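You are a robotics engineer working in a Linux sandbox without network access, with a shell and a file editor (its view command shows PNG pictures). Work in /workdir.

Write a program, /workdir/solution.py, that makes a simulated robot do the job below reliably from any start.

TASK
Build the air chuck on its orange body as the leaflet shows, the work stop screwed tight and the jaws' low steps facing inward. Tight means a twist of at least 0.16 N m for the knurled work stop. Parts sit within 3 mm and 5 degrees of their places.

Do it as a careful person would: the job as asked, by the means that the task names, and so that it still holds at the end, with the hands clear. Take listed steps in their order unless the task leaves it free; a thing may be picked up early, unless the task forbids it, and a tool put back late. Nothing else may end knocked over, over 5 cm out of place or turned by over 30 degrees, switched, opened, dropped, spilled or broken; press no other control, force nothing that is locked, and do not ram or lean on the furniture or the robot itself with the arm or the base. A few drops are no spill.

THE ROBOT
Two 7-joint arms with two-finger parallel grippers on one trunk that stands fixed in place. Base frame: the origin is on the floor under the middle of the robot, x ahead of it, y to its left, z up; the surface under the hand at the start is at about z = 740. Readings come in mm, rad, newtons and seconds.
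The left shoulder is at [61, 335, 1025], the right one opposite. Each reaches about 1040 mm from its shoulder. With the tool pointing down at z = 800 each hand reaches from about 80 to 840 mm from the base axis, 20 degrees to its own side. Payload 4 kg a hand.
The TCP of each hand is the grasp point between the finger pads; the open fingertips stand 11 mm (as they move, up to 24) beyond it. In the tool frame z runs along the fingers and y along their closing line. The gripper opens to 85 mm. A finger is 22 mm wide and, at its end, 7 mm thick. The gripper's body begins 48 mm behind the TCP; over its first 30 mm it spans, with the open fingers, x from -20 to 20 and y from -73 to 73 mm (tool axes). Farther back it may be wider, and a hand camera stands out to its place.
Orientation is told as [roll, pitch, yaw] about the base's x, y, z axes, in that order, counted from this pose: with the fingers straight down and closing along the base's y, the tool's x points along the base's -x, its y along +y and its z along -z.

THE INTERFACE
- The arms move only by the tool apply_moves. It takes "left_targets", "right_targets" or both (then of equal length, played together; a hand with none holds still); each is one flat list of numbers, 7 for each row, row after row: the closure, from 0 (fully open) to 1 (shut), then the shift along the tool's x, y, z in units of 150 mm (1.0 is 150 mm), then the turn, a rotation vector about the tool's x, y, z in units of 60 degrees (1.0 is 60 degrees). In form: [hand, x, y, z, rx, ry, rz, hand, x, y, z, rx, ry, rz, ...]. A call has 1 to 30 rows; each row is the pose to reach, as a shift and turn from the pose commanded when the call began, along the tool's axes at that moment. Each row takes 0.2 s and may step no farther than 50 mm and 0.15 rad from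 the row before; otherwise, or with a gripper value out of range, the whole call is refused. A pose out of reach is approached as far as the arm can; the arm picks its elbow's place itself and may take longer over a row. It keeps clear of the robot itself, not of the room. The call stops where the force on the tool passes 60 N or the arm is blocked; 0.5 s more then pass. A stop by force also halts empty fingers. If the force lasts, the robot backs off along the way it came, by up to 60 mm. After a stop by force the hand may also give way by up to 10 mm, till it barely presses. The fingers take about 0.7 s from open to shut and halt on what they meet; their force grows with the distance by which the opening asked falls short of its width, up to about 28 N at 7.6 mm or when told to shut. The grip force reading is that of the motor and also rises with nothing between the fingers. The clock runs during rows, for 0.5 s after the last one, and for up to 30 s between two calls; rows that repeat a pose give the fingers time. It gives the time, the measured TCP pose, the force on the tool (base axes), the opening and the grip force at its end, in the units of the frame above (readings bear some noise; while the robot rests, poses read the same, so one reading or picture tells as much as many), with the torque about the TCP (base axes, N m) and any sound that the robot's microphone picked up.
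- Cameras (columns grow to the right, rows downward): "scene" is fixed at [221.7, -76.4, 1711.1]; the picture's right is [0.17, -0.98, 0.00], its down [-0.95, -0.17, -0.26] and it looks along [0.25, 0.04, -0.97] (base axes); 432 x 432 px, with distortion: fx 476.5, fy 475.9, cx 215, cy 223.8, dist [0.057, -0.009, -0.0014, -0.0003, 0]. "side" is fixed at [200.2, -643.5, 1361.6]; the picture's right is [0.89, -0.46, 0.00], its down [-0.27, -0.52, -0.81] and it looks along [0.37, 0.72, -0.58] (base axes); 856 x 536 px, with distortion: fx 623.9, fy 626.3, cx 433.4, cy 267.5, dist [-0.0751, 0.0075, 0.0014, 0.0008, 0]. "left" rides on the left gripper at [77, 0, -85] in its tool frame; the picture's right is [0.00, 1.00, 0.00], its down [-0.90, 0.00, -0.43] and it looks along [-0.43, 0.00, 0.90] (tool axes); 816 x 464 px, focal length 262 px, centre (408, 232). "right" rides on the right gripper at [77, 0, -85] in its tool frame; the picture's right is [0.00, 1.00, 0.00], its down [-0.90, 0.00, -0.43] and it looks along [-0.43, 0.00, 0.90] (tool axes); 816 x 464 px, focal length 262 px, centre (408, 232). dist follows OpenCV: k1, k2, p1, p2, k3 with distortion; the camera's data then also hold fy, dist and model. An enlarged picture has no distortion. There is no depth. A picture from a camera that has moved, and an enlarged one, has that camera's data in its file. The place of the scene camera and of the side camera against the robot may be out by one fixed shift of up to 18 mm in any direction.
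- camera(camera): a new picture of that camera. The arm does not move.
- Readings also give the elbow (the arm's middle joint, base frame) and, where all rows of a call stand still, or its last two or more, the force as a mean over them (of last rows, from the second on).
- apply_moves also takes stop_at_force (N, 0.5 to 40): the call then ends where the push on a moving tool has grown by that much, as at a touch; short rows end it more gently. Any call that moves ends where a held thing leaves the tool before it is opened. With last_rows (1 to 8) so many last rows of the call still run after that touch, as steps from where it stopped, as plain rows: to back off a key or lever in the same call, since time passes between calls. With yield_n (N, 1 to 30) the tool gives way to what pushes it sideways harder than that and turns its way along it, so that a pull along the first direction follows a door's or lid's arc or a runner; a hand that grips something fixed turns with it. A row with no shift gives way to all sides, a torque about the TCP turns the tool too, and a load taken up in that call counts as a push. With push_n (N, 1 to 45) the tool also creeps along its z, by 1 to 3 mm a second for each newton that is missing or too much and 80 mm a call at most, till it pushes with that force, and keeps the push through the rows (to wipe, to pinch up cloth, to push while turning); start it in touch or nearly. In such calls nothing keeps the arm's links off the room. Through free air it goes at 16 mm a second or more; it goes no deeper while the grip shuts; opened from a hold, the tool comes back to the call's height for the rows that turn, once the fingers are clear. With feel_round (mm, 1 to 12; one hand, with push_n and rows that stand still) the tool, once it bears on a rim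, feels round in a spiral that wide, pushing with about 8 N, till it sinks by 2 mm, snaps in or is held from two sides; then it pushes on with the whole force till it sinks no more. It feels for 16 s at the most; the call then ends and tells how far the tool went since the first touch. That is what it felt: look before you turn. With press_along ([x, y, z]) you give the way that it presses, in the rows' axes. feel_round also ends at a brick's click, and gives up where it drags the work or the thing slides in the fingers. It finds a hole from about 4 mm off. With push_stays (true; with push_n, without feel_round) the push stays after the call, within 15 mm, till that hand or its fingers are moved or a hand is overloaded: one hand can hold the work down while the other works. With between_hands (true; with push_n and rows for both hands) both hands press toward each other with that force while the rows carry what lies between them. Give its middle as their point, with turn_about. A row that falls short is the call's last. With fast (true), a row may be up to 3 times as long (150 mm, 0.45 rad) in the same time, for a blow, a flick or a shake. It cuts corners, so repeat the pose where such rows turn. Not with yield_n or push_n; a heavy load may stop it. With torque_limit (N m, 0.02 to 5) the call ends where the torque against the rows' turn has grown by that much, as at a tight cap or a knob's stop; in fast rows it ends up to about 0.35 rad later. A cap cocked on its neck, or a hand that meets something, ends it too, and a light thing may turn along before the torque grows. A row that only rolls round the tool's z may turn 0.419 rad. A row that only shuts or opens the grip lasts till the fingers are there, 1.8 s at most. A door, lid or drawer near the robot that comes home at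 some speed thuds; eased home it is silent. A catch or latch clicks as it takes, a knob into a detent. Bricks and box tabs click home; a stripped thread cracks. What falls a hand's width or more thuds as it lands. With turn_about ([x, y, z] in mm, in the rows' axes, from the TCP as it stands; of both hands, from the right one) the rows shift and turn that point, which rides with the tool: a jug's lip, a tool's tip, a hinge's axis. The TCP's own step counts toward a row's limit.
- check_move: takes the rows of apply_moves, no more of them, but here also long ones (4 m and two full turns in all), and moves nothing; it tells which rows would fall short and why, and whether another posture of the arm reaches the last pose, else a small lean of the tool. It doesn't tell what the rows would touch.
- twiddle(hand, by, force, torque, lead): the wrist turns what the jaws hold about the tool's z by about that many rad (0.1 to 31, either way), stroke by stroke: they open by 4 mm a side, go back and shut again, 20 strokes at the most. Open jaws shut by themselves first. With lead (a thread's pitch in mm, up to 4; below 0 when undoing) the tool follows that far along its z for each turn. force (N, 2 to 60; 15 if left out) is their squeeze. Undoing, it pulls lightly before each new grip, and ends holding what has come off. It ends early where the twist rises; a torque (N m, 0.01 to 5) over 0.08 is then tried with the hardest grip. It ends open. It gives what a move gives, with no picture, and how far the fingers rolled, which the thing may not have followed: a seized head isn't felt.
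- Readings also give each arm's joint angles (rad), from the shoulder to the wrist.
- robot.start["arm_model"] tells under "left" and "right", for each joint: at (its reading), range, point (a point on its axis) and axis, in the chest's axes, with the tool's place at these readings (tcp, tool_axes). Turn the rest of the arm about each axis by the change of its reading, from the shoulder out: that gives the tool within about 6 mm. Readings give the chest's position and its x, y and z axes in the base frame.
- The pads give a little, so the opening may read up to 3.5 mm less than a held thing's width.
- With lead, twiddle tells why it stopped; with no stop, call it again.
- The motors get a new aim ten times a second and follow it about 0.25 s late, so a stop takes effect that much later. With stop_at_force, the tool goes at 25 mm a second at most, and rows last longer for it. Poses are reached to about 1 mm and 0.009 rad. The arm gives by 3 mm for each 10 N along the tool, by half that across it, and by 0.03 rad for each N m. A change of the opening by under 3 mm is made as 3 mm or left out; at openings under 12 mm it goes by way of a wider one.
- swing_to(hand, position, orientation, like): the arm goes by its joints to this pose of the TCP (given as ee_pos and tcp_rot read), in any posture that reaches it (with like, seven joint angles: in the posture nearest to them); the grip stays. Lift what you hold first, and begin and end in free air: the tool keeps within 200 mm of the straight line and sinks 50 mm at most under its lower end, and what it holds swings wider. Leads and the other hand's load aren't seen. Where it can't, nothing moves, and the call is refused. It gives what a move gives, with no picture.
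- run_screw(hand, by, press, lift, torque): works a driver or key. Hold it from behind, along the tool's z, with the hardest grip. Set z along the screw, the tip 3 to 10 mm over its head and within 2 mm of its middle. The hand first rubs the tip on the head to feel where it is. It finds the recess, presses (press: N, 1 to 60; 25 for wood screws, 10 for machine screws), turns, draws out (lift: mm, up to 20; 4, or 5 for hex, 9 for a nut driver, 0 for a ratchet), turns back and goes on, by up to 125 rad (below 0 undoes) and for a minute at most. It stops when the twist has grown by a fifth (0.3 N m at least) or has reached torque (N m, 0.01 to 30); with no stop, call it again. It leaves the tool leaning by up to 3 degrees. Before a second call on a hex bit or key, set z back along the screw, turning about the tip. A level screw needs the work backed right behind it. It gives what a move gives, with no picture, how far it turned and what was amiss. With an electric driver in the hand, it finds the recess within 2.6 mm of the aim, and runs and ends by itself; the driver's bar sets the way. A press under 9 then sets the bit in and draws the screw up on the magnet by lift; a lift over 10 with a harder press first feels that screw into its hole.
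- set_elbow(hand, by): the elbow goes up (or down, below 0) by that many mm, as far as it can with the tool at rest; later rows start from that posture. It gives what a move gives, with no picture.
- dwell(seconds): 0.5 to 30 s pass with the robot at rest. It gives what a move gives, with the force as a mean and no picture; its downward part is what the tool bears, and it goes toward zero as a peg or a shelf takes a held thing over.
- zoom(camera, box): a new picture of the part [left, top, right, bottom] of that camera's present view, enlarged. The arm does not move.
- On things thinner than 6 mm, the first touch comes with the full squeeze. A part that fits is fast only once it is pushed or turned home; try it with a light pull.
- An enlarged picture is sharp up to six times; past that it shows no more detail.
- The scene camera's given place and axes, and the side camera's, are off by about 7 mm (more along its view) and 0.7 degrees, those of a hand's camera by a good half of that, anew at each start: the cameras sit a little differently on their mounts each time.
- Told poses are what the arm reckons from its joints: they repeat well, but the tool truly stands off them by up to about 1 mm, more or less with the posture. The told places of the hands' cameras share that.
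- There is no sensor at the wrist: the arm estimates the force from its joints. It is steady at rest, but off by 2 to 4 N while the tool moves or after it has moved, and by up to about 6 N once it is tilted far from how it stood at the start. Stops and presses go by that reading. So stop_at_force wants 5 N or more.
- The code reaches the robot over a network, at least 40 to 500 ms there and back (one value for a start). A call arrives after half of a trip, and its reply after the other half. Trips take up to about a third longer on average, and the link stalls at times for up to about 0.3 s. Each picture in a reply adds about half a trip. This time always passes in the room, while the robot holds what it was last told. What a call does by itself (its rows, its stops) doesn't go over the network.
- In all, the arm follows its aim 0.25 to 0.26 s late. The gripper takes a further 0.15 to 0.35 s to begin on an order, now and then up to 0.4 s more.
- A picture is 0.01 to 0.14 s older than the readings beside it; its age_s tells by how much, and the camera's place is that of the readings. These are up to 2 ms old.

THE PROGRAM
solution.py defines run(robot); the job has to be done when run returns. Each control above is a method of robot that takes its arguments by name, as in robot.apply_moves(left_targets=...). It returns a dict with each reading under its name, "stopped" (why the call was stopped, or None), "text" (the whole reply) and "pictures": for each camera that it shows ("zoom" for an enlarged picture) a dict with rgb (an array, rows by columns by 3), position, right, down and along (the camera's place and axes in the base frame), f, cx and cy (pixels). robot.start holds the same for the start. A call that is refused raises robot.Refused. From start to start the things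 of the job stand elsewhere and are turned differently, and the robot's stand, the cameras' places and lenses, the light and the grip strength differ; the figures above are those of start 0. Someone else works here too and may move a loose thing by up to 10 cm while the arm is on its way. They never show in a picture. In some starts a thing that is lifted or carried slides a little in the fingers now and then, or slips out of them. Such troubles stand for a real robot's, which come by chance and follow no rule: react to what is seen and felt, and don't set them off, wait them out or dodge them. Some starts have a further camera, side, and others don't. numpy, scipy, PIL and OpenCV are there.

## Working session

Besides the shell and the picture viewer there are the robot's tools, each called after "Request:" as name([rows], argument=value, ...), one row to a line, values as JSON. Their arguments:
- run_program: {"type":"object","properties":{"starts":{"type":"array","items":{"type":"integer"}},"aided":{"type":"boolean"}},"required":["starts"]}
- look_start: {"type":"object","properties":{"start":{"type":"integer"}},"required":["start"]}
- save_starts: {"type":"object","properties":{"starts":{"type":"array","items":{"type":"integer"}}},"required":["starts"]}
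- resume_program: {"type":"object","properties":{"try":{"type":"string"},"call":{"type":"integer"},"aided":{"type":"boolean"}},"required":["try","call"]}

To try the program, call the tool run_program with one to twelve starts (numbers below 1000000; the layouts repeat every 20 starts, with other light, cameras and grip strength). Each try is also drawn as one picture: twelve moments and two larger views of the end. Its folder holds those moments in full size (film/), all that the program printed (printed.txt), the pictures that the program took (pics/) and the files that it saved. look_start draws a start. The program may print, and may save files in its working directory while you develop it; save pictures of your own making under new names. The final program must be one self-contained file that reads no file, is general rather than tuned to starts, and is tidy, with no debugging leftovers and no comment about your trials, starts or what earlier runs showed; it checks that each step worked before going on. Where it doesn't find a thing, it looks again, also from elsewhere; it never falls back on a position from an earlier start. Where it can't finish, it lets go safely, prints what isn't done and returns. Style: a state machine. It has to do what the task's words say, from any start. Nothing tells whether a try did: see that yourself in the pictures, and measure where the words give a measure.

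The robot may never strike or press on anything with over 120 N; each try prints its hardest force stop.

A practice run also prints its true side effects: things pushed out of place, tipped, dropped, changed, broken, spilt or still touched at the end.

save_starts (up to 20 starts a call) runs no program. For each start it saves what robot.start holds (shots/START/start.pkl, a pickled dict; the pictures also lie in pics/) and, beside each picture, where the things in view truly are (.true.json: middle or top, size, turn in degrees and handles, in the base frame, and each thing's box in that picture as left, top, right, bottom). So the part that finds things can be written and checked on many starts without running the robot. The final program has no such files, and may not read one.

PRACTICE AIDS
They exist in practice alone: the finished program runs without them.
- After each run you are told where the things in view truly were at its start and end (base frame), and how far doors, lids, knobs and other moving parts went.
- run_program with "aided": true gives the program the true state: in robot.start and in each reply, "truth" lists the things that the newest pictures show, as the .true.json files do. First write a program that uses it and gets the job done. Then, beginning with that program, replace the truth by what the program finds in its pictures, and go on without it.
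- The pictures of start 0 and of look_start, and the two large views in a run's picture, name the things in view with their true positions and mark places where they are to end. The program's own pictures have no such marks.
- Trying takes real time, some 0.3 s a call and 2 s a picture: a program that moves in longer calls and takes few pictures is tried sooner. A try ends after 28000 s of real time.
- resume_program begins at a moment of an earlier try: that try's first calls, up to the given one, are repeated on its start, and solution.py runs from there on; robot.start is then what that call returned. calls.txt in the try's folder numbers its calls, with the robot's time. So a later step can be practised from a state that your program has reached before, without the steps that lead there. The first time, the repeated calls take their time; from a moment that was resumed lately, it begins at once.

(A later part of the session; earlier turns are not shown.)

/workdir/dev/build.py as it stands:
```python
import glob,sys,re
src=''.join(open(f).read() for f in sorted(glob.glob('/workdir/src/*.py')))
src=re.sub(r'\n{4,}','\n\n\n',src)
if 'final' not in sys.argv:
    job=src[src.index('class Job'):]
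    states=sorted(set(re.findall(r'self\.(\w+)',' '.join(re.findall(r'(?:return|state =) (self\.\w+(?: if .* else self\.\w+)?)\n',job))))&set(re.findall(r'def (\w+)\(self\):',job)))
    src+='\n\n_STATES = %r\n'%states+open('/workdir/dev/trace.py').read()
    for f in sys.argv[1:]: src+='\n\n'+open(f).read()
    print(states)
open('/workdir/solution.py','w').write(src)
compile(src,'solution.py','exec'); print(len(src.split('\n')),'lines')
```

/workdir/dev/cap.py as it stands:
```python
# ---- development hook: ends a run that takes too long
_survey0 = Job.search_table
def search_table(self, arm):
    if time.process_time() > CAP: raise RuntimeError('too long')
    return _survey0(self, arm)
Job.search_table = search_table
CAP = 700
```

Request:
run_program(starts=[210,211,212,213,214,215,216,217,218,219])

```text
start 210: the program ran to its end; ended at 684 s after 258 calls; force stops 0; side effects: none; picture: runs/033_start210/film.png
truly, at the start (base frame, mm): chuck piston middle [425.0, 141.0, 759.0], turned -162.0 degrees; chuck cover middle [629.0, 199.0, 752.0], turned 98.0 degrees; master jaw middle [457.0, -129.0, 759.0], turned -15.0 degrees; stepped top jaw middle [396.0, 25.0, 760.0], turned -60.0 degrees; master jaw middle [475.0, -61.0, 759.0], turned -63.0 degrees; stepped top jaw middle [583.0, -51.0, 760.0], turned 50.0 degrees; master jaw middle [635.0, -149.0, 759.0], turned 19.0 degrees; stepped top jaw middle [353.0, -64.0, 760.0], turned -37.0 degrees; knurled work stop middle [349.0, 127.0, 747.0], turned -36.0 degrees; air chuck leaflet middle [816.0, 90.0, 873.0], turned -91.0 degrees; orange plug middle [395.0, -457.0, 748.0], turned 0.0 degrees; green plug middle [443.0, -457.0, 748.0], turned 0.0 degrees; blue plug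 middle [491.0, -457.0, 748.0], turned 0.0 degrees; soft jaw pack middle [415.0, 522.0, 750.0], turned -4.0 degrees
truly, at the end (base frame, mm): chuck piston middle [535.0, 80.0, 788.0], turned -161.0 degrees; chuck cover middle [535.0, 80.0, 798.0], turned 30.0 degrees; master jaw middle [573.0, 80.0, 789.0], turned 0.0 degrees; stepped top jaw middle [515.0, 45.0, 820.0], turned -120.0 degrees; master jaw middle [516.0, 113.0, 789.0], turned -60.0 degrees; stepped top jaw middle [576.0, 80.0, 820.0], turned 0.0 degrees; master jaw middle [516.0, 47.0, 789.0], turned 60.0 degrees; stepped top jaw middle [515.0, 116.0, 820.0], turned 120.0 degrees; knurled work stop middle [535.0, 80.0, 817.0], turned -165.0 degrees; orange plug middle [395.0, -457.0, 748.0], turned 0.0 degrees; green plug middle [443.0, -457.0, 748.0], turned 0.0 degrees; blue plug middle [491.0, -457.0, 748.0], turned 0.0 degrees; soft jaw pack middle [415.0, 522.0, 750.0], turned -4.0 degrees; brown sample mailer right inner wall middle [400.0, 621.0, 741.0], turned to 0.0 degrees (shut 90.0, open 0.0); brown sample mailer right wall top middle [400.0, 654.0, 741.0], turned to 0.0 degrees (shut 90.0, open 0.0); brown sample mailer right outer wall middle [400.0, 688.0, 741.0], turned to -0.0 degrees (shut 90.0, open 0.0)
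truly, parts that move: brown sample mailer right inner wall turns from 90 (shut) to 0 (open) degrees: 0 at the start, 0 to 0 on the way, 0 at the end; brown sample mailer right wall top turns from 90 (shut) to 0 (open) degrees: 0 at the start, 0 to 0 on the way, 0 at the end; brown sample mailer right outer wall turns from 90 (shut) to 0 (open) degrees: -0 at the start, -0 to -0 on the way, -0 at the end; brown sample mailer right front ear turns from 90 (shut) to 0 (open) degrees: -0 at the start, -0 to -0 on the way, -0 at the end; brown sample mailer right back ear turns from 90 (shut) to 0 (open) degrees: 0 at the start, 0 to 0 on the way, 0 at the end
Setback in carry: the left arm stopped short: stopped in row 5 (left hand): the held thing left the tool; the commanded pose is now the measured one
The chuck is built: all parts are in their places and the work stop is tight.

start 211: the program ran to its end; ended at 744 s after 291 calls; force stops 0; side effects: none; picture: runs/033_start211/film.png
truly, at the start (base frame, mm): chuck piston middle [638.0, -84.0, 759.0], turned 38.0 degrees; chuck cover middle [442.0, 142.0, 752.0], turned -159.0 degrees; master jaw middle [491.0, -85.0, 759.0], turned 34.0 degrees; stepped top jaw middle [555.0, -230.0, 760.0], turned -164.0 degrees; master jaw middle [554.0, 165.0, 759.0], turned 171.0 degrees; stepped top jaw middle [707.0, 173.0, 760.0], turned -93.0 degrees; master jaw middle [674.0, -318.0, 759.0], turned 178.0 degrees; stepped top jaw middle [412.0, -128.0, 760.0], turned 146.0 degrees; knurled work stop middle [452.0, -24.0, 747.0], turned -178.0 degrees
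truly, at the end (base frame, mm): chuck piston middle [585.0, 30.0, 788.0], turned 36.0 degrees; chuck cover middle [585.0, 31.0, 798.0], turned 150.0 degrees; master jaw middle [566.0, -3.0, 789.0], turned 60.0 degrees; stepped top jaw middle [626.0, 30.0, 820.0], turned 0.0 degrees; master jaw middle [566.0, 63.0, 789.0], turned -60.0 degrees; stepped top jaw middle [565.0, -6.0, 820.0], turned -120.0 degrees; master jaw middle [623.0, 30.0, 789.0], turned -180.0 degrees; stepped top jaw middle [565.0, 66.0, 820.0], turned 120.0 degrees; knurled work stop middle [585.0, 30.0, 817.0], turned 51.0 degrees; soft jaw pack middle [465.0, 472.0, 750.0], turned -4.0 degrees; orange plug middle [445.0, -507.0, 748.0], turned 0.0 degrees; green plug middle [493.0, -507.0, 748.0], turned 0.0 degrees; blue plug middle [541.0, -507.0, 748.0], turned 0.0 degrees; brown sample mailer right inner wall middle [450.0, 571.0, 741.0], turned to 0.0 degrees (shut 90.0, open 0.0); brown sample mailer right wall top middle [450.0, 604.0, 741.0], turned to 0.0 degrees (shut 90.0, open 0.0); brown sample mailer right outer wall middle [450.0, 638.0, 741.0], turned to -0.0 degrees (shut 90.0, open 0.0)
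truly, parts that move: brown sample mailer right inner wall turns from 90 (shut) to 0 (open) degrees: 0 at the start, 0 to 0 on the way, 0 at the end; brown sample mailer right wall top turns from 90 (shut) to 0 (open) degrees: 0 at the start, 0 to 0 on the way, 0 at the end; brown sample mailer right outer wall turns from 90 (shut) to 0 (open) degrees: -0 at the start, -0 to -0 on the way, -0 at the end; brown sample mailer right front ear turns from 90 (shut) to 0 (open) degrees: -0 at the start, -0 to -0 on the way, -0 at the end; brown sample mailer right back ear turns from 90 (shut) to 0 (open) degrees: 0 at the start, 0 to 0 on the way, 0 at the end; brown sample mailer right lid wing turns from 90 (shut) to 0 (open) degrees: 0 at the start, 0 to 0 on the way, 0 at the end
Setback in carry: the left arm stopped short: stopped in row 5 (left hand): the held thing left the tool; the commanded pose is now the measured one
Setback in carry: the right arm stopped short: stopped in row 5 (right hand): the held thing left the tool; the commanded pose is now the measured one
Setback in carry: the right arm stopped short: stopped in row 10 (right hand): the held thing left the tool; the commanded pose is now the measured one
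The chuck is built: all parts are in their places and the work stop is tight.

start 212: the program ran to its end; ended at 953 s after 360 calls; force stops 0; side effects: none; picture: runs/033_start212/film.png
truly, at the start (base frame, mm): chuck piston middle [657.0, -134.0, 759.0], turned 133.0 degrees; chuck cover middle [452.0, 157.0, 752.0], turned -118.0 degrees; master jaw middle [418.0, -68.0, 759.0], turned 96.0 degrees; stepped top jaw middle [605.0, -152.0, 760.0], turned 74.0 degrees; master jaw middle [664.0, -333.0, 759.0], turned 52.0 degrees; stepped top jaw middle [369.0, -203.0, 760.0], turned 96.0 degrees; master jaw middle [360.0, -93.0, 759.0], turned 111.0 degrees; stepped top jaw middle [442.0, -221.0, 760.0], turned -36.0 degrees; knurled work stop middle [610.0, 166.0, 747.0], turned 12.0 degrees; soft jaw pack middle [415.0, 422.0, 750.0], turned -4.0 degrees; green plug middle [443.0, -557.0, 748.0], turned 0.0 degrees; orange plug middle [395.0, -557.0, 748.0], turned 0.0 degrees; blue plug middle [491.0, -557.0, 748.0], turned 0.0 degrees
truly, at the end (base frame, mm): chuck piston middle [535.0, -20.0, 788.0], turned 133.0 degrees; chuck cover middle [535.0, -20.0, 798.0], turned -90.0 degrees; master jaw middle [516.0, -53.0, 789.0], turned 60.0 degrees; stepped top jaw middle [515.0, 16.0, 820.0], turned 120.0 degrees; master jaw middle [573.0, -20.0, 789.0], turned 0.0 degrees; stepped top jaw middle [515.0, -55.0, 820.0], turned -120.0 degrees; master jaw middle [516.0, 13.0, 789.0], turned 120.0 degrees; stepped top jaw middle [576.0, -20.0, 820.0], turned 0.0 degrees; knurled work stop middle [535.0, -20.0, 817.0], turned -149.0 degrees; soft jaw pack middle [415.0, 422.0, 750.0], turned -4.0 degrees; brown sample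 mailer right inner wall middle [400.0, 521.0, 741.0], turned to 0.0 degrees (shut 90.0, open 0.0); air chuck leaflet middle [805.0, -82.0, 873.0], turned -91.0 degrees; brown sample mailer right wall top middle [400.0, 554.0, 741.0], turned to 0.0 degrees (shut 90.0, open 0.0); brown sample mailer right outer wall middle [400.0, 588.0, 741.0], turned to -0.0 degrees (shut 90.0, open 0.0); brown sample mailer right front ear middle [314.0, 597.0, 741.0], turned to -0.0 degrees (shut 90.0, open 0.0); brown sample mailer right back ear middle [485.0, 597.0, 741.0], turned to 0.0 degrees (shut 90.0, open 0.0)
truly, parts that move: brown sample mailer right inner wall turns from 90 (shut) to 0 (open) degrees: 0 at the start, 0 to 0 on the way, 0 at the end; brown sample mailer right wall top turns from 90 (shut) to 0 (open) degrees: 0 at the start, 0 to 0 on the way, 0 at the end; brown sample mailer right outer wall turns from 90 (shut) to 0 (open) degrees: -0 at the start, -0 to -0 on the way, -0 at the end; brown sample mailer right front ear turns from 90 (shut) to 0 (open) degrees: -0 at the start, -0 to -0 on the way, -0 at the end; brown sample mailer right back ear turns from 90 (shut) to 0 (open) degrees: 0 at the start, 0 to 0 on the way, 0 at the end; brown sample mailer right lid wing turns from 90 (shut) to 0 (open) degrees: 0 at the start, 0 to 0 on the way, 0 at the end
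Setback in aim: the cover sits askew in the fingers
Setback in aim: the cover sits askew in the fingers
Setback in aim: the cover sits askew in the fingers
Setback in aim: the cover sits askew in the fingers
Setback in aim: the cover sits askew in the fingers
Setback in aim: the cover sits askew in the fingers
Setback in carry: the right arm stopped short: stopped in row 3 (right hand): the held thing left the tool; the commanded pose is now the measured one
Setback in inspect: the work stop has left its place
Setback in choose: no work stop can be taken where it lies
Setback in choose: no work stop can be taken where it lies
Setback in choose: no work stop can be taken where it lies
Not done. Still to be put in or made fast: 1 x work stop

start 213: the program ran to its end; ended at 564 s after 235 calls; force stops 0; side effects: none; picture: runs/033_start213/film.png
truly, at the start (base frame, mm): chuck piston middle [414.0, 139.0, 759.0], turned -10.0 degrees; chuck cover middle [448.0, -4.0, 752.0], turned -76.0 degrees; master jaw middle [666.0, -125.0, 759.0], turned -52.0 degrees; stepped top jaw middle [588.0, -158.0, 760.0], turned -59.0 degrees; master jaw middle [725.0, -306.0, 759.0], turned -138.0 degrees; stepped top jaw middle [592.0, -235.0, 760.0], turned 7.0 degrees; master jaw middle [632.0, 118.0, 759.0], turned 81.0 degrees; stepped top jaw middle [705.0, -222.0, 760.0], turned 115.0 degrees; knurled work stop middle [590.0, 229.0, 747.0], turned 125.0 degrees; soft jaw pack middle [465.0, 422.0, 750.0], turned -4.0 degrees
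truly, at the end (base frame, mm): chuck piston middle [585.0, -20.0, 788.0], turned -11.0 degrees; chuck cover middle [585.0, -20.0, 798.0], turned -90.0 degrees; master jaw middle [623.0, -20.0, 789.0], turned 0.0 degrees; stepped top jaw middle [626.0, -20.0, 820.0], turned 0.0 degrees; master jaw middle [566.0, -53.0, 789.0], turned -120.0 degrees; stepped top jaw middle [565.0, -55.0, 820.0], turned -120.0 degrees; master jaw middle [566.0, 13.0, 789.0], turned 120.0 degrees; stepped top jaw middle [565.0, 15.0, 820.0], turned 120.0 degrees; knurled work stop middle [585.0, -20.0, 817.0], turned -35.0 degrees; soft jaw pack middle [465.0, 422.0, 750.0], turned -4.0 degrees; brown sample mailer right inner wall middle [450.0, 521.0, 741.0], turned to 0.0 degrees (shut 90.0, open 0.0); orange plug middle [445.0, -558.0, 748.0], turned 0.0 degrees; brown sample mailer right wall top middle [450.0, 554.0, 741.0], turned to 0.0 degrees (shut 90.0, open 0.0); green plug middle [493.0, -558.0, 748.0], turned 0.0 degrees; brown sample mailer right outer wall middle [450.0, 588.0, 741.0], turned to -0.0 degrees (shut 90.0, open 0.0); brown sample mailer right front ear middle [364.0, 597.0, 741.0], turned to -0.0 degrees (shut 90.0, open 0.0)
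truly, parts that move: brown sample mailer right inner wall turns from 90 (shut) to 0 (open) degrees: 0 at the start, 0 to 0 on the way, 0 at the end; brown sample mailer right wall top turns from 90 (shut) to 0 (open) degrees: 0 at the start, 0 to 0 on the way, 0 at the end; brown sample mailer right outer wall turns from 90 (shut) to 0 (open) degrees: -0 at the start, -0 to -0 on the way, -0 at the end; brown sample mailer right front ear turns from 90 (shut) to 0 (open) degrees: -0 at the start, -0 to -0 on the way, -0 at the end; brown sample mailer right back ear turns from 90 (shut) to 0 (open) degrees: 0 at the start, 0 to 0 on the way, 0 at the end; brown sample mailer right lid wing turns from 90 (shut) to 0 (open) degrees: 0 at the start, 0 to 0 on the way, 0 at the end
The chuck is built: all parts are in their places and the work stop is tight.

start 214: the program ran to its end; ended at 567 s after 241 calls; force stops 0; side effects: none; picture: runs/033_start214/film.png
truly, at the start (base frame, mm): chuck piston middle [429.0, 238.0, 759.0], turned 167.0 degrees; chuck cover middle [530.0, 314.0, 752.0], turned 171.0 degrees; master jaw middle [461.0, -158.0, 759.0], turned -74.0 degrees; stepped top jaw middle [473.0, 167.0, 760.0], turned 82.0 degrees; master jaw middle [614.0, -109.0, 759.0], turned -49.0 degrees; stepped top jaw middle [397.0, -35.0, 760.0], turned -114.0 degrees; master jaw middle [543.0, -109.0, 759.0], turned 94.0 degrees; stepped top jaw middle [634.0, -35.0, 760.0], turned -103.0 degrees; knurled work stop middle [667.0, 31.0, 747.0], turned 3.0 degrees; soft jaw pack middle [415.0, 522.0, 750.0], turned -4.0 degrees; air chuck leaflet middle [804.0, 80.0, 873.0], turned -90.0 degrees; green plug middle [443.0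, -457.0, 748.0], turned 0.0 degrees; orange plug middle [395.0, -457.0, 748.0], turned 0.0 degrees; blue plug middle [491.0, -457.0, 748.0], turned 0.0 degrees
truly, at the end (base frame, mm): chuck piston middle [535.0, 80.0, 788.0], turned 168.0 degrees; chuck cover middle [535.0, 80.0, 798.0], turned 150.0 degrees; master jaw middle [516.0, 113.0, 789.0], turned -60.0 degrees; stepped top jaw middle [515.0, 115.0, 820.0], turned 120.0 degrees; master jaw middle [573.0, 80.0, 789.0], turned 0.0 degrees; stepped top jaw middle [515.0, 44.0, 820.0], turned -120.0 degrees; master jaw middle [516.0, 47.0, 789.0], turned 60.0 degrees; stepped top jaw middle [576.0, 81.0, 820.0], turned 0.0 degrees; knurled work stop middle [535.0, 80.0, 817.0], turned -127.0 degrees; orange plug middle [395.0, -457.0, 748.0], turned 0.0 degrees; green plug middle [443.0, -457.0, 748.0], turned 0.0 degrees; blue plug middle [491.0, -457.0, 748.0], turned 0.0 degrees; soft jaw pack middle [415.0, 522.0, 750.0], turned -4.0 degrees; brown sample mailer right inner wall middle [400.0, 621.0, 741.0], turned to 0.0 degrees (shut 90.0, open 0.0); brown sample mailer right wall top middle [400.0, 654.0, 741.0], turned to 0.0 degrees (shut 90.0, open 0.0); brown sample mailer right outer wall middle [400.0, 688.0, 741.0], turned to -0.0 degrees (shut 90.0, open 0.0)
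truly, parts that move: brown sample mailer right inner wall turns from 90 (shut) to 0 (open) degrees: 0 at the start, 0 to 0 on the way, 0 at the end; brown sample mailer right wall top turns from 90 (shut) to 0 (open) degrees: 0 at the start, 0 to 0 on the way, 0 at the end; brown sample mailer right outer wall turns from 90 (shut) to 0 (open) degrees: -0 at the start, -0 to -0 on the way, -0 at the end; brown sample mailer right front ear turns from 90 (shut) to 0 (open) degrees: -0 at the start, -0 to -0 on the way, -0 at the end; brown sample mailer right back ear turns from 90 (shut) to 0 (open) degrees: 0 at the start, 0 to 0 on the way, 0 at the end
Setback in carry: the right arm stopped short: stopped in row 5 (right hand): the held thing left the tool; the commanded pose is now the measured one
The chuck is built: all parts are in their places and the work stop is tight.

start 215: the program ran to its end; ended at 900 s after 349 calls; force stops 0; side effects: none; picture: runs/033_start215/film.png
truly, at the start (base frame, mm): chuck piston middle [410.0, 45.0, 759.0], turned -78.0 degrees; chuck cover middle [598.0, 98.0, 752.0], turned -142.0 degrees; master jaw middle [477.0, 88.0, 759.0], turned 116.0 degrees; stepped top jaw middle [455.0, -129.0, 760.0], turned -31.0 degrees; master jaw middle [602.0, -140.0, 759.0], turned 94.0 degrees; stepped top jaw middle [643.0, -191.0, 760.0], turned 1.0 degrees; master jaw middle [517.0, -104.0, 759.0], turned -174.0 degrees; stepped top jaw middle [620.0, -315.0, 760.0], turned 35.0 degrees; knurled work stop middle [473.0, -222.0, 747.0], turned 19.0 degrees; green plug middle [443.0, -557.0, 748.0], turned 0.0 degrees; blue plug middle [491.0, -557.0, 748.0], turned 0.0 degrees; orange plug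 middle [395.0, -557.0, 748.0], turned 0.0 degrees
truly, at the end (base frame, mm): chuck piston middle [535.0, -20.0, 788.0], turned -78.0 degrees; chuck cover middle [535.0, -19.0, 798.0], turned 150.0 degrees; master jaw middle [516.0, 13.0, 789.0], turned 120.0 degrees; stepped top jaw middle [576.0, -20.0, 820.0], turned 0.0 degrees; master jaw middle [516.0, -53.0, 789.0], turned 60.0 degrees; stepped top jaw middle [515.0, -56.0, 820.0], turned -120.0 degrees; master jaw middle [573.0, -20.0, 789.0], turned 180.0 degrees; stepped top jaw middle [515.0, 16.0, 820.0], turned 119.0 degrees; knurled work stop middle [535.0, -20.0, 817.0], turned -80.0 degrees; soft jaw pack middle [415.0, 422.0, 750.0], turned -4.0 degrees; brown sample mailer right inner wall middle [400.0, 521.0, 741.0], turned to 0.0 degrees (shut 90.0, open 0.0); orange plug middle [395.0, -557.0, 748.0], turned 0.0 degrees; green plug middle [443.0, -557.0, 748.0], turned 0.0 degrees; brown sample mailer right wall top middle [400.0, 554.0, 741.0], turned to 0.0 degrees (shut 90.0, open 0.0); blue plug middle [491.0, -557.0, 748.0], turned 0.0 degrees; brown sample mailer right outer wall middle [400.0, 588.0, 741.0], turned to -0.0 degrees (shut 90.0, open 0.0)
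truly, parts that move: brown sample mailer right inner wall turns from 90 (shut) to 0 (open) degrees: 0 at the start, 0 to 0 on the way, 0 at the end; brown sample mailer right wall top turns from 90 (shut) to 0 (open) degrees: 0 at the start, 0 to 0 on the way, 0 at the end; brown sample mailer right outer wall turns from 90 (shut) to 0 (open) degrees: -0 at the start, -0 to -0 on the way, -0 at the end; brown sample mailer right back ear turns from 90 (shut) to 0 (open) degrees: 0 at the start, 0 to 0 on the way, 0 at the end; brown sample mailer right front ear turns from 90 (shut) to 0 (open) degrees: -0 at the start, -0 to -0 on the way, -0 at the end; brown sample mailer right lid wing turns from 90 (shut) to 0 (open) degrees: 0 at the start, 0 to 0 on the way, 0 at the end
Setback in carry: the left arm stopped short: stopped in row 6 (left hand): the held thing left the tool; the commanded pose is now the measured one
Setback in carry: the left arm stopped short: stopped in row 4 (left hand): the held thing left the tool; the commanded pose is now the measured one
Setback in carry: the right arm stopped short: stopped in row 5 (right hand): the held thing left the tool; the commanded pose is now the measured one
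The chuck is built: all parts are in their places and the work stop is tight.

start 216: the program ran to its end; ended at 537 s after 223 calls; force stops 0; side effects: none; picture: runs/033_start216/film.png
truly, at the start (base frame, mm): chuck piston middle [416.0, 70.0, 759.0], turned -74.0 degrees; chuck cover middle [623.0, 293.0, 752.0], turned -2.0 degrees; master jaw middle [446.0, -99.0, 759.0], turned 93.0 degrees; stepped top jaw middle [684.0, -212.0, 760.0], turned 64.0 degrees; master jaw middle [650.0, -48.0, 759.0], turned 167.0 degrees; stepped top jaw middle [586.0, -203.0, 760.0], turned 179.0 degrees; master jaw middle [670.0, 33.0, 759.0], turned 91.0 degrees; stepped top jaw middle [573.0, -51.0, 760.0], turned 21.0 degrees; knurled work stop middle [419.0, 305.0, 747.0], turned 176.0 degrees; soft jaw pack middle [415.0, 522.0, 750.0], turned -4.0 degrees; air chuck leaflet middle [810.0, 39.0, 873.0], turned -92.0 degrees
truly, at the end (base frame, mm): chuck piston middle [535.0, 80.0, 788.0], turned -74.0 degrees; chuck cover middle [535.0, 80.0, 798.0], turned 30.0 degrees; master jaw middle [516.0, 47.0, 789.0], turned 60.0 degrees; stepped top jaw middle [514.0, 115.0, 820.0], turned 120.0 degrees; master jaw middle [573.0, 80.0, 789.0], turned -180.0 degrees; stepped top jaw middle [515.0, 45.0, 820.0], turned -120.0 degrees; master jaw middle [516.0, 113.0, 789.0], turned 120.0 degrees; stepped top jaw middle [576.0, 80.0, 820.0], turned 0.0 degrees; knurled work stop middle [535.0, 80.0, 817.0], turned 21.0 degrees; orange plug middle [395.0, -458.0, 748.0], turned 0.0 degrees; green plug middle [443.0, -458.0, 748.0], turned 0.0 degrees; blue plug middle [491.0, -458.0, 748.0], turned 0.0 degrees; soft jaw pack middle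 [415.0, 522.0, 750.0], turned -4.0 degrees; brown sample mailer right inner wall middle [400.0, 621.0, 741.0], turned to 0.0 degrees (shut 90.0, open 0.0); brown sample mailer right wall top middle [400.0, 654.0, 741.0], turned to 0.0 degrees (shut 90.0, open 0.0); brown sample mailer right outer wall middle [400.0, 688.0, 741.0], turned to -0.0 degrees (shut 90.0, open 0.0)
truly, parts that move: brown sample mailer right inner wall turns from 90 (shut) to 0 (open) degrees: 0 at the start, 0 to 0 on the way, 0 at the end; brown sample mailer right wall top turns from 90 (shut) to 0 (open) degrees: 0 at the start, 0 to 0 on the way, 0 at the end; brown sample mailer right outer wall turns from 90 (shut) to 0 (open) degrees: -0 at the start, -0 to -0 on the way, -0 at the end; brown sample mailer right front ear turns from 90 (shut) to 0 (open) degrees: -0 at the start, -0 to -0 on the way, -0 at the end; brown sample mailer right back ear turns from 90 (shut) to 0 (open) degrees: 0 at the start, 0 to 0 on the way, 0 at the end; brown sample mailer right lid wing turns from 90 (shut) to 0 (open) degrees: 0 at the start, 0 to 0 on the way, 0 at the end
The chuck is built: all parts are in their places and the work stop is tight.

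start 217: the program ran to its end; ended at 506 s after 224 calls; force stops 0; side effects: none; picture: runs/033_start217/film.png
truly, at the start (base frame, mm): chuck piston middle [413.0, 262.0, 759.0], turned -48.0 degrees; chuck cover middle [565.0, 196.0, 752.0], turned -7.0 degrees; master jaw middle [443.0, -83.0, 759.0], turned 28.0 degrees; stepped top jaw middle [554.0, -109.0, 760.0], turned 0.0 degrees; master jaw middle [503.0, -217.0, 759.0], turned -139.0 degrees; stepped top jaw middle [432.0, -190.0, 760.0], turned 170.0 degrees; master jaw middle [650.0, -118.0, 759.0], turned -153.0 degrees; stepped top jaw middle [387.0, 5.0, 760.0], turned 170.0 degrees; knurled work stop middle [398.0, 115.0, 747.0], turned -119.0 degrees; soft jaw pack middle [415.0, 472.0, 750.0], turned -4.0 degrees; air chuck leaflet middle [787.0, 110.0, 873.0], turned -89.0 degrees
truly, at the end (base frame, mm): chuck piston middle [535.0, 30.0, 788.0], turned -78.0 degrees; chuck cover middle [535.0, 29.0, 798.0], turned 30.0 degrees; master jaw middle [516.0, -3.0, 789.0], turned 60.0 degrees; stepped top jaw middle [576.0, 30.0, 820.0], turned 0.0 degrees; master jaw middle [516.0, 63.0, 789.0], turned -60.0 degrees; stepped top jaw middle [515.0, 66.0, 820.0], turned 120.0 degrees; master jaw middle [573.0, 30.0, 789.0], turned 180.0 degrees; stepped top jaw middle [515.0, -5.0, 820.0], turned -120.0 degrees; knurled work stop middle [535.0, 30.0, 817.0], turned 116.0 degrees; soft jaw pack middle [415.0, 472.0, 750.0], turned -4.0 degrees; orange plug middle [395.0, -507.0, 748.0], turned 0.0 degrees; green plug middle [443.0, -507.0, 748.0], turned 0.0 degrees; blue plug middle [491.0, -507.0, 748.0], turned 0.0 degrees; brown sample mailer right inner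 wall middle [400.0, 571.0, 741.0], turned to 0.0 degrees (shut 90.0, open 0.0); brown sample mailer right wall top middle [400.0, 604.0, 741.0], turned to 0.0 degrees (shut 90.0, open 0.0); brown sample mailer right outer wall middle [400.0, 638.0, 741.0], turned to -0.0 degrees (shut 90.0, open 0.0)
truly, parts that move: brown sample mailer right inner wall turns from 90 (shut) to 0 (open) degrees: 0 at the start, 0 to 0 on the way, 0 at the end; brown sample mailer right wall top turns from 90 (shut) to 0 (open) degrees: 0 at the start, 0 to 0 on the way, 0 at the end; brown sample mailer right outer wall turns from 90 (shut) to 0 (open) degrees: -0 at the start, -0 to -0 on the way, -0 at the end; brown sample mailer right front ear turns from 90 (shut) to 0 (open) degrees: -0 at the start, -0 to -0 on the way, -0 at the end; brown sample mailer right back ear turns from 90 (shut) to 0 (open) degrees: 0 at the start, 0 to 0 on the way, 0 at the end
The chuck is built: all parts are in their places and the work stop is tight.

start 218: the program ran to its end; ended at 717 s after 254 calls; force stops 0; side effects: none; picture: runs/033_start218/film.png
truly, at the start (base frame, mm): chuck piston middle [329.0, 30.0, 759.0], turned -105.0 degrees; chuck cover middle [581.0, 115.0, 752.0], turned 114.0 degrees; master jaw middle [657.0, -146.0, 759.0], turned 166.0 degrees; stepped top jaw middle [435.0, -182.0, 760.0], turned 174.0 degrees; master jaw middle [359.0, -33.0, 759.0], turned 164.0 degrees; stepped top jaw middle [491.0, -337.0, 760.0], turned -115.0 degrees; master jaw middle [516.0, -235.0, 759.0], turned 116.0 degrees; stepped top jaw middle [581.0, -354.0, 760.0], turned -103.0 degrees; knurled work stop middle [365.0, 170.0, 747.0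], turned -27.0 degrees; soft jaw pack middle [415.0, 372.0, 750.0], turned -4.0 degrees; air chuck leaflet middle [817.0, -69.0, 873.0], turned -88.0 degrees
truly, at the end (base frame, mm): chuck piston middle [535.0, -70.0, 788.0], turned -136.0 degrees; chuck cover middle [535.0, -70.0, 798.0], turned 150.0 degrees; master jaw middle [573.0, -70.0, 789.0], turned -180.0 degrees; stepped top jaw middle [515.0, -106.0, 820.0], turned -120.0 degrees; master jaw middle [516.0, -37.0, 789.0], turned 120.0 degrees; stepped top jaw middle [515.0, -34.0, 820.0], turned 120.0 degrees; master jaw middle [516.0, -103.0, 789.0], turned 60.0 degrees; stepped top jaw middle [576.0, -70.0, 820.0], turned 0.0 degrees; knurled work stop middle [535.0, -70.0, 817.0], turned 174.0 degrees; soft jaw pack middle [415.0, 372.0, 750.0], turned -4.0 degrees; brown sample mailer right inner wall middle [400.0, 471.0, 741.0], turned to 0.0 degrees (shut 90.0, open 0.0); brown sample mailer right wall top middle [400.0, 504.0, 741.0], turned to 0.0 degrees (shut 90.0, open 0.0); brown sample mailer right outer wall middle [400.0, 538.0, 741.0], turned to -0.0 degrees (shut 90.0, open 0.0); brown sample mailer right front ear middle [314.0, 547.0, 741.0], turned to -0.0 degrees (shut 90.0, open 0.0); brown sample mailer right back ear middle [485.0, 547.0, 741.0], turned to 0.0 degrees (shut 90.0, open 0.0); orange plug middle [395.0, -607.0, 748.0], turned 0.0 degrees
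truly, parts that move: brown sample mailer right inner wall turns from 90 (shut) to 0 (open) degrees: 0 at the start, 0 to 0 on the way, 0 at the end; brown sample mailer right wall top turns from 90 (shut) to 0 (open) degrees: 0 at the start, 0 to 0 on the way, 0 at the end; brown sample mailer right outer wall turns from 90 (shut) to 0 (open) degrees: -0 at the start, -0 to -0 on the way, -0 at the end; brown sample mailer right front ear turns from 90 (shut) to 0 (open) degrees: -0 at the start, -0 to -0 on the way, -0 at the end; brown sample mailer right back ear turns from 90 (shut) to 0 (open) degrees: 0 at the start, 0 to 0 on the way, 0 at the end; brown sample mailer right lid wing turns from 90 (shut) to 0 (open) degrees: 0 at the start, 0 to 0 on the way, 0 at the end
Setback in carry: the right arm stopped short: stopped in row 4 (right hand): the held thing left the tool; the commanded pose is now the measured one
Setback in carry: the right arm stopped short: stopped in row 4 (right hand): the held thing left the tool; the commanded pose is now the measured one
The chuck is built: all parts are in their places and the work stop is tight.

start 219: the program ran to its end; ended at 621 s after 268 calls; force stops 0; side effects: none; picture: runs/033_start219/film.png
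truly, at the start (base frame, mm): chuck piston middle [505.0, 11.0, 759.0], turned 18.0 degrees; chuck cover middle [656.0, 246.0, 752.0], turned -34.0 degrees; master jaw middle [651.0, -283.0, 759.0], turned 84.0 degrees; stepped top jaw middle [451.0, -133.0, 760.0], turned 105.0 degrees; master jaw middle [507.0, -182.0, 759.0], turned 101.0 degrees; stepped top jaw middle [730.0, -64.0, 760.0], turned -110.0 degrees; master jaw middle [765.0, -139.0, 759.0], turned -121.0 degrees; stepped top jaw middle [602.0, -80.0, 760.0], turned 40.0 degrees; knurled work stop middle [497.0, 246.0, 747.0], turned -91.0 degrees; orange plug middle [495.0, -507.0, 748.0], turned 0.0 degrees; green plug middle [543.0, -507.0, 748.0], turned 0.0 degrees; blue plug middle [591.0, -507.0, 748.0], turned 0.0 degrees
truly, at the end (base frame, mm): chuck piston middle [635.0, 30.0, 788.0], turned 18.0 degrees; chuck cover middle [636.0, 30.0, 798.0], turned -90.0 degrees; master jaw middle [616.0, 63.0, 789.0], turned 120.0 degrees; stepped top jaw middle [615.0, 65.0, 820.0], turned 120.0 degrees; master jaw middle [616.0, -3.0, 789.0], turned 60.0 degrees; stepped top jaw middle [676.0, 30.0, 820.0], turned 0.0 degrees; master jaw middle [673.0, 30.0, 789.0], turned 0.0 degrees; stepped top jaw middle [615.0, -5.0, 820.0], turned -120.0 degrees; knurled work stop middle [635.0, 30.0, 817.0], turned 109.0 degrees; soft jaw pack middle [515.0, 472.0, 750.0], turned -4.0 degrees; orange plug middle [495.0, -507.0, 748.0], turned 0.0 degrees; green plug middle [543.0, -507.0, 748.0], turned 0.0 degrees; brown sample mailer right inner wall middle [500.0, 571.0, 741.0], turned to 0.0 degrees (shut 90.0, open 0.0); blue plug middle [591.0, -507.0, 748.0], turned 0.0 degrees; brown sample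 mailer right wall top middle [500.0, 604.0, 741.0], turned to 0.0 degrees (shut 90.0, open 0.0); brown sample mailer right front ear middle [414.0, 647.0, 741.0], turned to -0.0 degrees (shut 90.0, open 0.0)
truly, parts that move: brown sample mailer right inner wall turns from 90 (shut) to 0 (open) degrees: 0 at the start, 0 to 0 on the way, 0 at the end; brown sample mailer right wall top turns from 90 (shut) to 0 (open) degrees: 0 at the start, 0 to 0 on the way, 0 at the end; brown sample mailer right front ear turns from 90 (shut) to 0 (open) degrees: -0 at the start, -0 to -0 on the way, -0 at the end; brown sample mailer right outer wall turns from 90 (shut) to 0 (open) degrees: -0 at the start, -0 to -0 on the way, -0 at the end; brown sample mailer right back ear turns from 90 (shut) to 0 (open) degrees: 0 at the start, 0 to 0 on the way, 0 at the end
The chuck is built: all parts are in their places and the work stop is tight.
```

View /workdir/runs/032_start200/film.png

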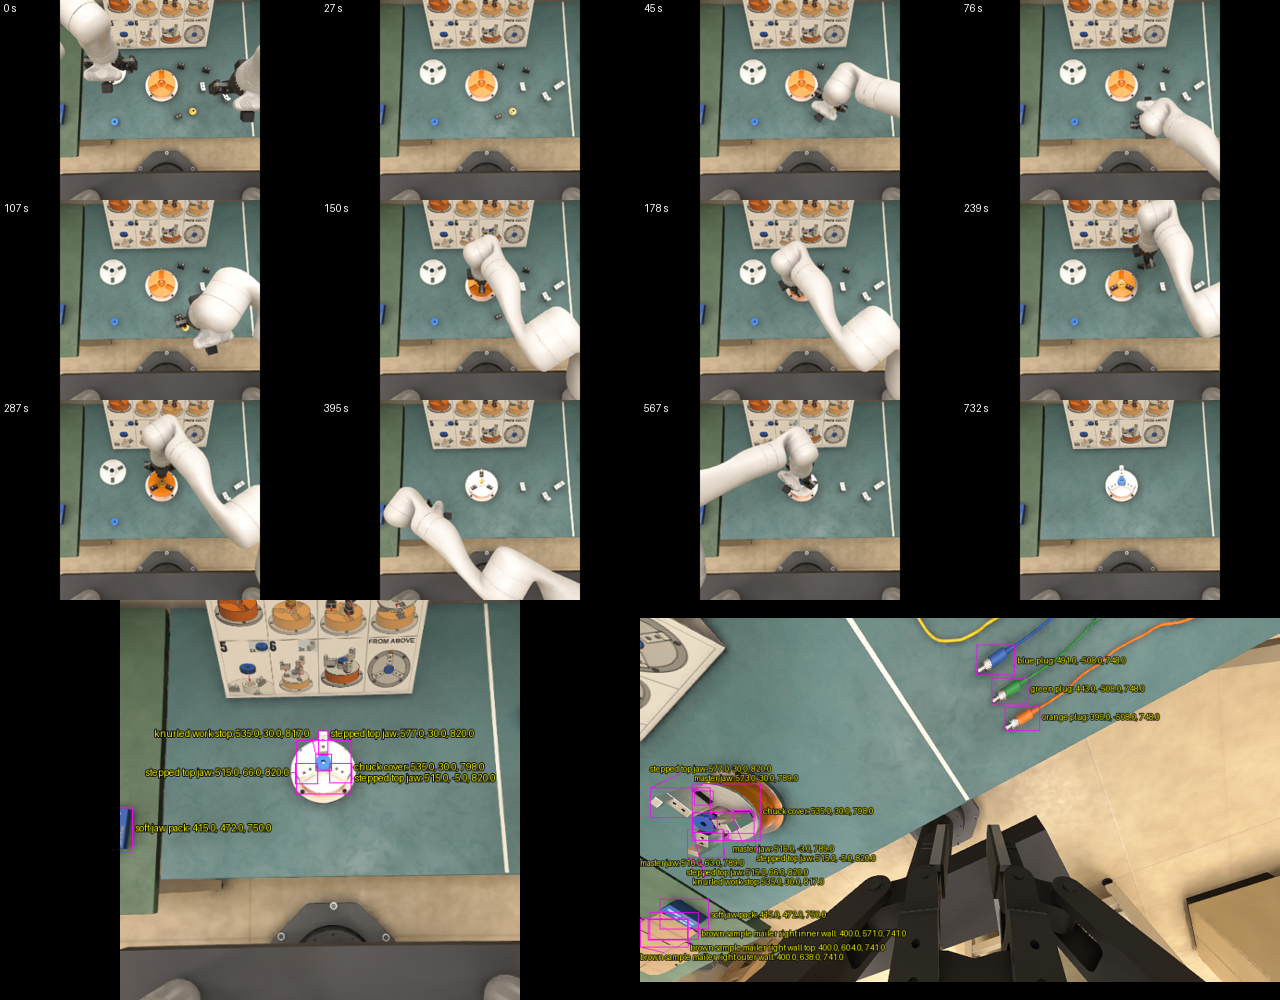

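```bash
cd /workdir; python3 dev/build.py dev/cap.py; ls runs/033_start212/pics | wc -l; grep -n -E "zoom|camera" runs/033_start212/calls.txt | wc -l; tail -5 runs/033_start212/calls.txt | cut -c1-200
```

```text
['aim', 'calibrate', 'carry', 'check', 'choose', 'find_body', 'finish', 'give_up', 'insert', 'inspect', 'level', 'pick', 'recover', 'release', 'screw', 'set_down', 'survey', 'unscrew']
1710 lines
272
132
356 937.1 s zoom
357 939.6 s zoom
358 940.0 s zoom
359 952.1 s apply_moves
360 953.4 s apply_moves
```

Request:
run_program(starts=[212])

```text
start 212: the program ran to its end; ended at 1049 s after 372 calls; force stops 0; side effects: none; picture: runs/034_start212/film.png
truly, at the start (base frame, mm): chuck piston middle [657.0, -134.0, 759.0], turned 133.0 degrees; chuck cover middle [452.0, 157.0, 752.0], turned -118.0 degrees; master jaw middle [418.0, -68.0, 759.0], turned 96.0 degrees; stepped top jaw middle [605.0, -152.0, 760.0], turned 74.0 degrees; master jaw middle [664.0, -333.0, 759.0], turned 52.0 degrees; stepped top jaw middle [369.0, -203.0, 760.0], turned 96.0 degrees; master jaw middle [360.0, -93.0, 759.0], turned 111.0 degrees; stepped top jaw middle [442.0, -221.0, 760.0], turned -36.0 degrees; knurled work stop middle [610.0, 166.0, 747.0], turned 12.0 degrees; soft jaw pack middle [415.0, 422.0, 750.0], turned -4.0 degrees; green plug middle [443.0, -557.0, 748.0], turned 0.0 degrees; orange plug middle [395.0, -557.0, 748.0], turned 0.0 degrees; blue plug middle [491.0, -557.0, 748.0], turned 0.0 degrees
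truly, at the end (base frame, mm): chuck piston middle [535.0, -20.0, 788.0], turned 133.0 degrees; chuck cover middle [536.0, -20.0, 798.0], turned -90.0 degrees; master jaw middle [516.0, -53.0, 789.0], turned 60.0 degrees; stepped top jaw middle [576.0, -20.0, 820.0], turned 0.0 degrees; master jaw middle [573.0, -20.0, 789.0], turned 0.0 degrees; stepped top jaw middle [515.0, 16.0, 820.0], turned 120.0 degrees; master jaw middle [516.0, 13.0, 789.0], turned 120.0 degrees; stepped top jaw middle [515.0, -55.0, 820.0], turned -120.0 degrees; knurled work stop middle [535.0, -20.0, 817.0], turned -147.0 degrees; soft jaw pack middle [415.0, 422.0, 750.0], turned -4.0 degrees; brown sample mailer right inner wall middle [400.0, 521.0, 741.0], turned to 0.0 degrees (shut 90.0, open 0.0); orange plug middle [395.0, -557.0, 748.0], turned 0.0 degrees; green plug middle [443.0, -557.0, 748.0], turned 0.0 degrees; brown sample mailer right wall top middle [400.0, 554.0, 741.0], turned to 0.0 degrees (shut 90.0, open 0.0); blue plug middle [491.0, -557.0, 748.0], turned 0.0 degrees; brown sample mailer right outer wall middle [400.0, 588.0, 741.0], turned to -0.0 degrees (shut 90.0, open 0.0)
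truly, parts that move: brown sample mailer right inner wall turns from 90 (shut) to 0 (open) degrees: 0 at the start, 0 to 0 on the way, 0 at the end; brown sample mailer right wall top turns from 90 (shut) to 0 (open) degrees: 0 at the start, 0 to 0 on the way, 0 at the end; brown sample mailer right outer wall turns from 90 (shut) to 0 (open) degrees: -0 at the start, -0 to -0 on the way, -0 at the end; brown sample mailer right front ear turns from 90 (shut) to 0 (open) degrees: -0 at the start, -0 to -0 on the way, -0 at the end; brown sample mailer right back ear turns from 90 (shut) to 0 (open) degrees: 0 at the start, 0 to 0 on the way, 0 at the end; brown sample mailer right lid wing turns from 90 (shut) to 0 (open) degrees: 0 at the start, 0 to 0 on the way, 0 at the end; brown sample mailer front wall turns from 90 (shut) to 0 (open) degrees: 0 at the start, 0 to 0 on the way, 0 at the end
Setback in aim: the cover sits askew in the fingers
Setback in check: the work stop is not to be seen in its place
Setback in inspect: the top jaw has left its place
Setback in inspect: the top jaw has left its place
Setback in inspect: the top jaw has left its place
The chuck is built: all parts are in their places and the work stop is tight.
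```

```bash
cd /workdir; python3 dev/s.py 034 | cut -c1-400; grep -n -B14 -A12 "askew" runs/034_start212/trace.txt | cut -c1-170; grep -n -E "^== (inspect|check)|^!!|#[0-9]+ (work stop|top jaw)" runs/034_start212/trace.txt | cut -c1-130 | sed -n 1,400p | grep -A6 -E "inspect|!!" | head -90
```

```text
034_start212 OK cpu 360 gaps -2.3..0.1 miss 0.6 ['calibrate#1 pads 0.68', 'pick#24 master jaw 0.46', 'check#49 work stop 0.27', 'pick#56 work stop 0.36', 'pick#107 top jaw 0.48']
  !! Setback in aim: the cover sits askew in the fingers [left cover 0]
    tw ['fingers rolled: 17.977', 'strokes: 6']
    tw ['fingers rolled: 15.359', 'strokes: 7', 'stopped: the twist at the wrist rose to the torque asked for']
  !! Setback in check: the work stop is not to be seen in its place [left work stop 0]
    pick right work stop 0 cost 5.6 margin 2.3 w 32 slants 1 0
    tw ['fingers rolled: 0.017', 'strokes: 2', 'stopped: the twist at the wrist rose to the torque asked for']
  !! Setback in inspect: the top jaw has left its place [left top jaw 1]
  !! Setback in inspect: the top jaw has left its place [right top jaw 0]
  !! Setback in inspect: the top jaw has left its place [right top jaw 1]
183-   l t184.5 [451.7 154.  843.9] yaw2.658 lean [ 2. -1.] w 46.4 0.0 F [-1.1, 0.0, 0.9] q [ 0.49  0.54  0.1   1.86 -0.07  0.74  0.13] el [ 254.  232. 1385.] 
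184-   l t186.4 [451.7 154.4 823.7] yaw2.658 lean [ 2. -1.] w 46.4 0.1 F [-1.1, -0.2, 2.4] q [ 0.49  0.58  0.1   1.88 -0.08  0.69  0.14] el [ 266.  227. 1377.] 
185-      #36 cover 0.74 ev1015 [451.57 156.25 752.23] yaw 92.2 tilt 0.0 d [-0.58  1.87  0.13] [ 0.16  0.24 -0.1 ]
186-      #36 cover 0.74 ev1015 [451.57 156.24 752.23] yaw 92.2 tilt 0.0
187-   l t188.6 [451.5 155.8 824. ] yaw2.658 lean [ 2. -1.] w 46.4 0.1 F [-1.0, -1.3, 1.6] q [ 0.48  0.58  0.1   1.88 -0.08  0.68  0.14] el [ 266.  228. 1377.] 
188-   l t191.4 [451.7 156.2 779.4] yaw2.658 lean [ 2. -1.] w 46.4 0.0 F [-0.6, 0.7, 2.1] q [ 0.47  0.67  0.08  1.91 -0.09  0.56  0.15] el [ 295.  216. 1355.] 
189-   l t193.2 [451.9 156.1 779.6] yaw2.658 lean [ 2. -1.] w 32.6 34.1 F [-0.2, 0.6, 2.2] q [ 0.47  0.67  0.08  1.91 -0.09  0.56  0.15] el [ 295.  216. 1355.] 
190-== carry  cpu 15
191-   l t195.1 [452.  156.5 845.3] yaw2.658 lean [ 2. -1.] w 32.6 33.2 F [-1.5, 0.4, -1.9] q [ 0.5   0.54  0.12  1.86 -0.09  0.75  0.15] el [ 252.  231. 1386.] 
192-   l t197.6 [534.8 -19.6 876.5] yaw3.140 lean [-5. -2.] w 32.6 33.7 F [-1.1, -0.4, -2.4] q [ 0.75  0.81  0.23  1.21 -0.19  1.15 -0.5 ] el [ 287.  127. 1315.] 
193-== aim  cpu 15
194-      #37 cover 0.82 ev825 [534.48 -19.8  849.02] yaw 119.8 tilt 0.4
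195-      hold True shift [-0.4   0.12  0.48] turn [-0.17 -0.13  0.03]
196-      #38 orange body 0.84 ev354 [534.79 -20.57 778.93] yaw -0.2 tilt 0.0 d [-0.06 -0.43  0.14] [-0.   -0.01 -0.  ]
197:!! Setback in aim: the cover sits askew in the fingers
198-== recover  cpu 16
199-== carry  cpu 16
200-   l t199.9 [534.8 -20.3 876.8] yaw3.140 lean [ 3. -0.] w 32.6 34.1 F [-0.9, 0.1, 0.1] q [ 0.75  0.81  0.24  1.19 -0.18  1.16 -0.51] el [ 288.  125. 1313.] 
201-   l t201.1 [535.4 -20.4 872. ] yaw3.140 lean [ 3. -0.] w 32.6 34.3 F [-1.0, 0.0, 1.0] q [ 0.75  0.82  0.24  1.2  -0.18  1.15 -0.51] el [ 289.  124. 1311.] 
202-== aim  cpu 16
203-      #39 cover 0.81 ev817 [535.08 -20.34 844.54] yaw 119.8 tilt 0.1
204-      hold True shift [ 0.02 -0.01 -0.02] turn [-0.02 -0.03  0.02]
205-      #40 orange body 0.86 ev355 [534.85 -20.   778.9 ] yaw -0.2 tilt 0.1 d [0.02 0.13 0.11] [ 0.01 -0.03  0.  ]
206-   l t203.3 [535.4 -20.6 870.4] yaw3.140 lean [ 3. -0.] w 32.6 34.0 F [-0.9, 0.4, 0.3] q [ 0.75  0.82  0.23  1.2  -0.18  1.15 -0.51] el [ 289.  124. 1311.] 
207-   l t205.4 [535.1 -20.2 849.4] yaw3.140 lean [ 5. -7.] w 32.6 34.3 F [-1.3, 0.8, 1.2] q [ 0.75  0.84  0.23  1.23 -0.18  1.09 -0.51] el [ 293.  119. 1305.] 
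208-== insert  cpu 16
209-   l t208.7 [535.8 -20.2 825.6] yaw3.138 lean [ 2. -6.] w 32.6 33.9 F [-1.3, -0.1, 5.7] q [ 0.75  0.87  0.22  1.25 -0.19  1.04 -0.5 ] el [ 300.  115. 1295.] 
197:!! Setback in aim: the cover sits askew in the fingers
214:== check  cpu 16
221:      #42 work stop 0.91 ev281 [610.12 165.36 747.45] yaw 0.0 tilt 0.0 d [ 0.71  2.19 -1.38] [ 0.02 -0.02 -0.  ]
222:      #42 work stop 0.91 ev279 [610.12 165.36 747.45] yaw -0.0 tilt 0.0
223:      #42 work stop 0.92 ev283 [610.12 165.34 747.42] yaw -20.1 tilt 0.1
232:      #43 work stop 0.84 ev242 [494.49 160.12 777.11] yaw -14.0 tilt 0.3
244:      #44 work stop 0.91 ev279 [494.53 160.29 752.1 ] yaw -14.0 tilt 0.1 d [-0.49  0.29 -0.11] [-0.01  0.11 -0.04]
--
291:!! Setback in check: the work stop is not to be seen in its place
300:      #51 work stop 0.25 ev-42 [444.26 394.01 752.23] yaw 0.0 tilt 0.0
301:      #51 top jaw 0.34 ev8 [450.57 404.41 765.55] yaw -94.1 tilt 0.1
302:      #51 work stop 0.47 ev63 [453.87 415.2  761.18] yaw -0.3 tilt 90.0
303:      #51 work stop 0.47 ev61 [453.93 418.67 758.24] yaw -20.1 tilt 89.8
304:      #51 work stop 0.44 ev51 [454.72 397.49 762.56] yaw -162.0 tilt 88.0
305:      #51 work stop 0.43 ev49 [454.7  398.3  761.76] yaw -161.9 tilt 88.0
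--
426:== inspect  cpu 57
429:      #70 work stop 0.70 ev174 [534.85 -19.56 819.57] yaw -0.2 tilt 0.2
430:      #71 top jaw 0.94 ev491 [576.24 -20.1  819.98] yaw -0.2 tilt 0.1
431:!! Setback in inspect: the top jaw has left its place
437:      #73 work stop 0.25 ev-41 [ 292.27 -356.98  752.83] yaw -0.0 tilt 0.0
438:      #73 top jaw 0.32 ev-9 [ 285.57 -322.64  765.46] yaw 149.2 tilt 0.0
439:      #73 top jaw 0.54 ev163 [ 296.35 -364.66  766.  ] yaw -88.4 tilt 101.7
440:      #73 top jaw 0.51 ev109 [ 296.97 -364.42  766.59] yaw -93.6 tilt 102.5
441:      #73 top jaw 0.49 ev118 [ 291.88 -362.08  753.56] yaw 91.6 tilt 101.7
442:      #73 top jaw 0.53 ev120 [ 297.02 -364.37  766.3 ] yaw -94.1 tilt 102.4
--
518:== inspect  cpu 113
521:      #83 top jaw 0.71 ev281 [514.39 -55.85 822.28] yaw -119.6 tilt 0.3
522:      #84 top jaw 0.94 ev450 [513.86  15.75 825.02] yaw 119.9 tilt 0.1
523:!! Setback in inspect: the top jaw has left its place
529:      #86 work stop 0.24 ev-46 [715.78 124.32 752.85] yaw -0.0 tilt 0.0
530:      #86 top jaw 0.25 ev-67 [709.39 143.12 765.45] yaw -177.1 tilt 0.1
531:      #86 top jaw 0.40 ev51 [707.61 127.16 772.19] yaw 144.6 tilt 154.4
532:      #86 top jaw 0.46 ev86 [707.07 128.36 770.53] yaw -146.5 tilt 149.2
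533:      #86 top jaw 0.45 ev81 [704.64 131.79 775.17] yaw -145.3 tilt 149.6
536:      #87 work stop 0.35 ev9 [296.96 325.13 752.53] yaw 0.0 tilt 0.0
--
734:== inspect  cpu 249
737:      #111 work stop 0.84 ev241 [534.1  -19.75 822.7 ] yaw -0.2 tilt 0.2
738:      #112 top jaw 0.95 ev456 [574.96 -19.39 825.27] yaw -0.0 tilt 0.1
739:      #113 top jaw 0.96 ev463 [513.79 -55.13 825.1 ] yaw -119.6 tilt 0.1
740:!! Setback in inspect: the top jaw has left its place
746:      #115 work stop 0.25 ev-40 [298.14 318.07 752.33] yaw -0.0 tilt 0.0
747:      #115 top jaw 0.31 ev-17 [309.62 315.17 764.52] yaw 88.0 tilt 0.0
748:      #115 top jaw 0.52 ev108 [307.53 312.78 760.88] yaw 82.6 tilt 113.7
749:      #115 top jaw 0.46 ev97 [307.67 310.99 761.23] yaw 62.3 tilt 113.7
750:      #115 top jaw 0.44 ev66 [315.05 325.59 763.54] yaw -177.4 tilt 98.6
751:      #115 top jaw 0.47 ev99 [304.25 314.69 771.58] yaw -81.3 tilt 89.3
--
878:== inspect  cpu 359
881:      #134 top jaw 0.95 ev458 [513.85  16.18 824.87] yaw 120.0 tilt 0.1
882:      #135 work stop 0.84 ev241 [533.93 -19.44 822.54] yaw -0.2 tilt 0.2
883:      #136 top jaw 0.95 ev456 [574.79 -19.27 824.93] yaw 0.1 tilt 0.1
884:      #137 top jaw 0.93 ev379 [513.51 -54.97 825.02] yaw -120.1 tilt 0.2
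887:!! The chuck is built: all parts are in their places and the work stop is tight.
```

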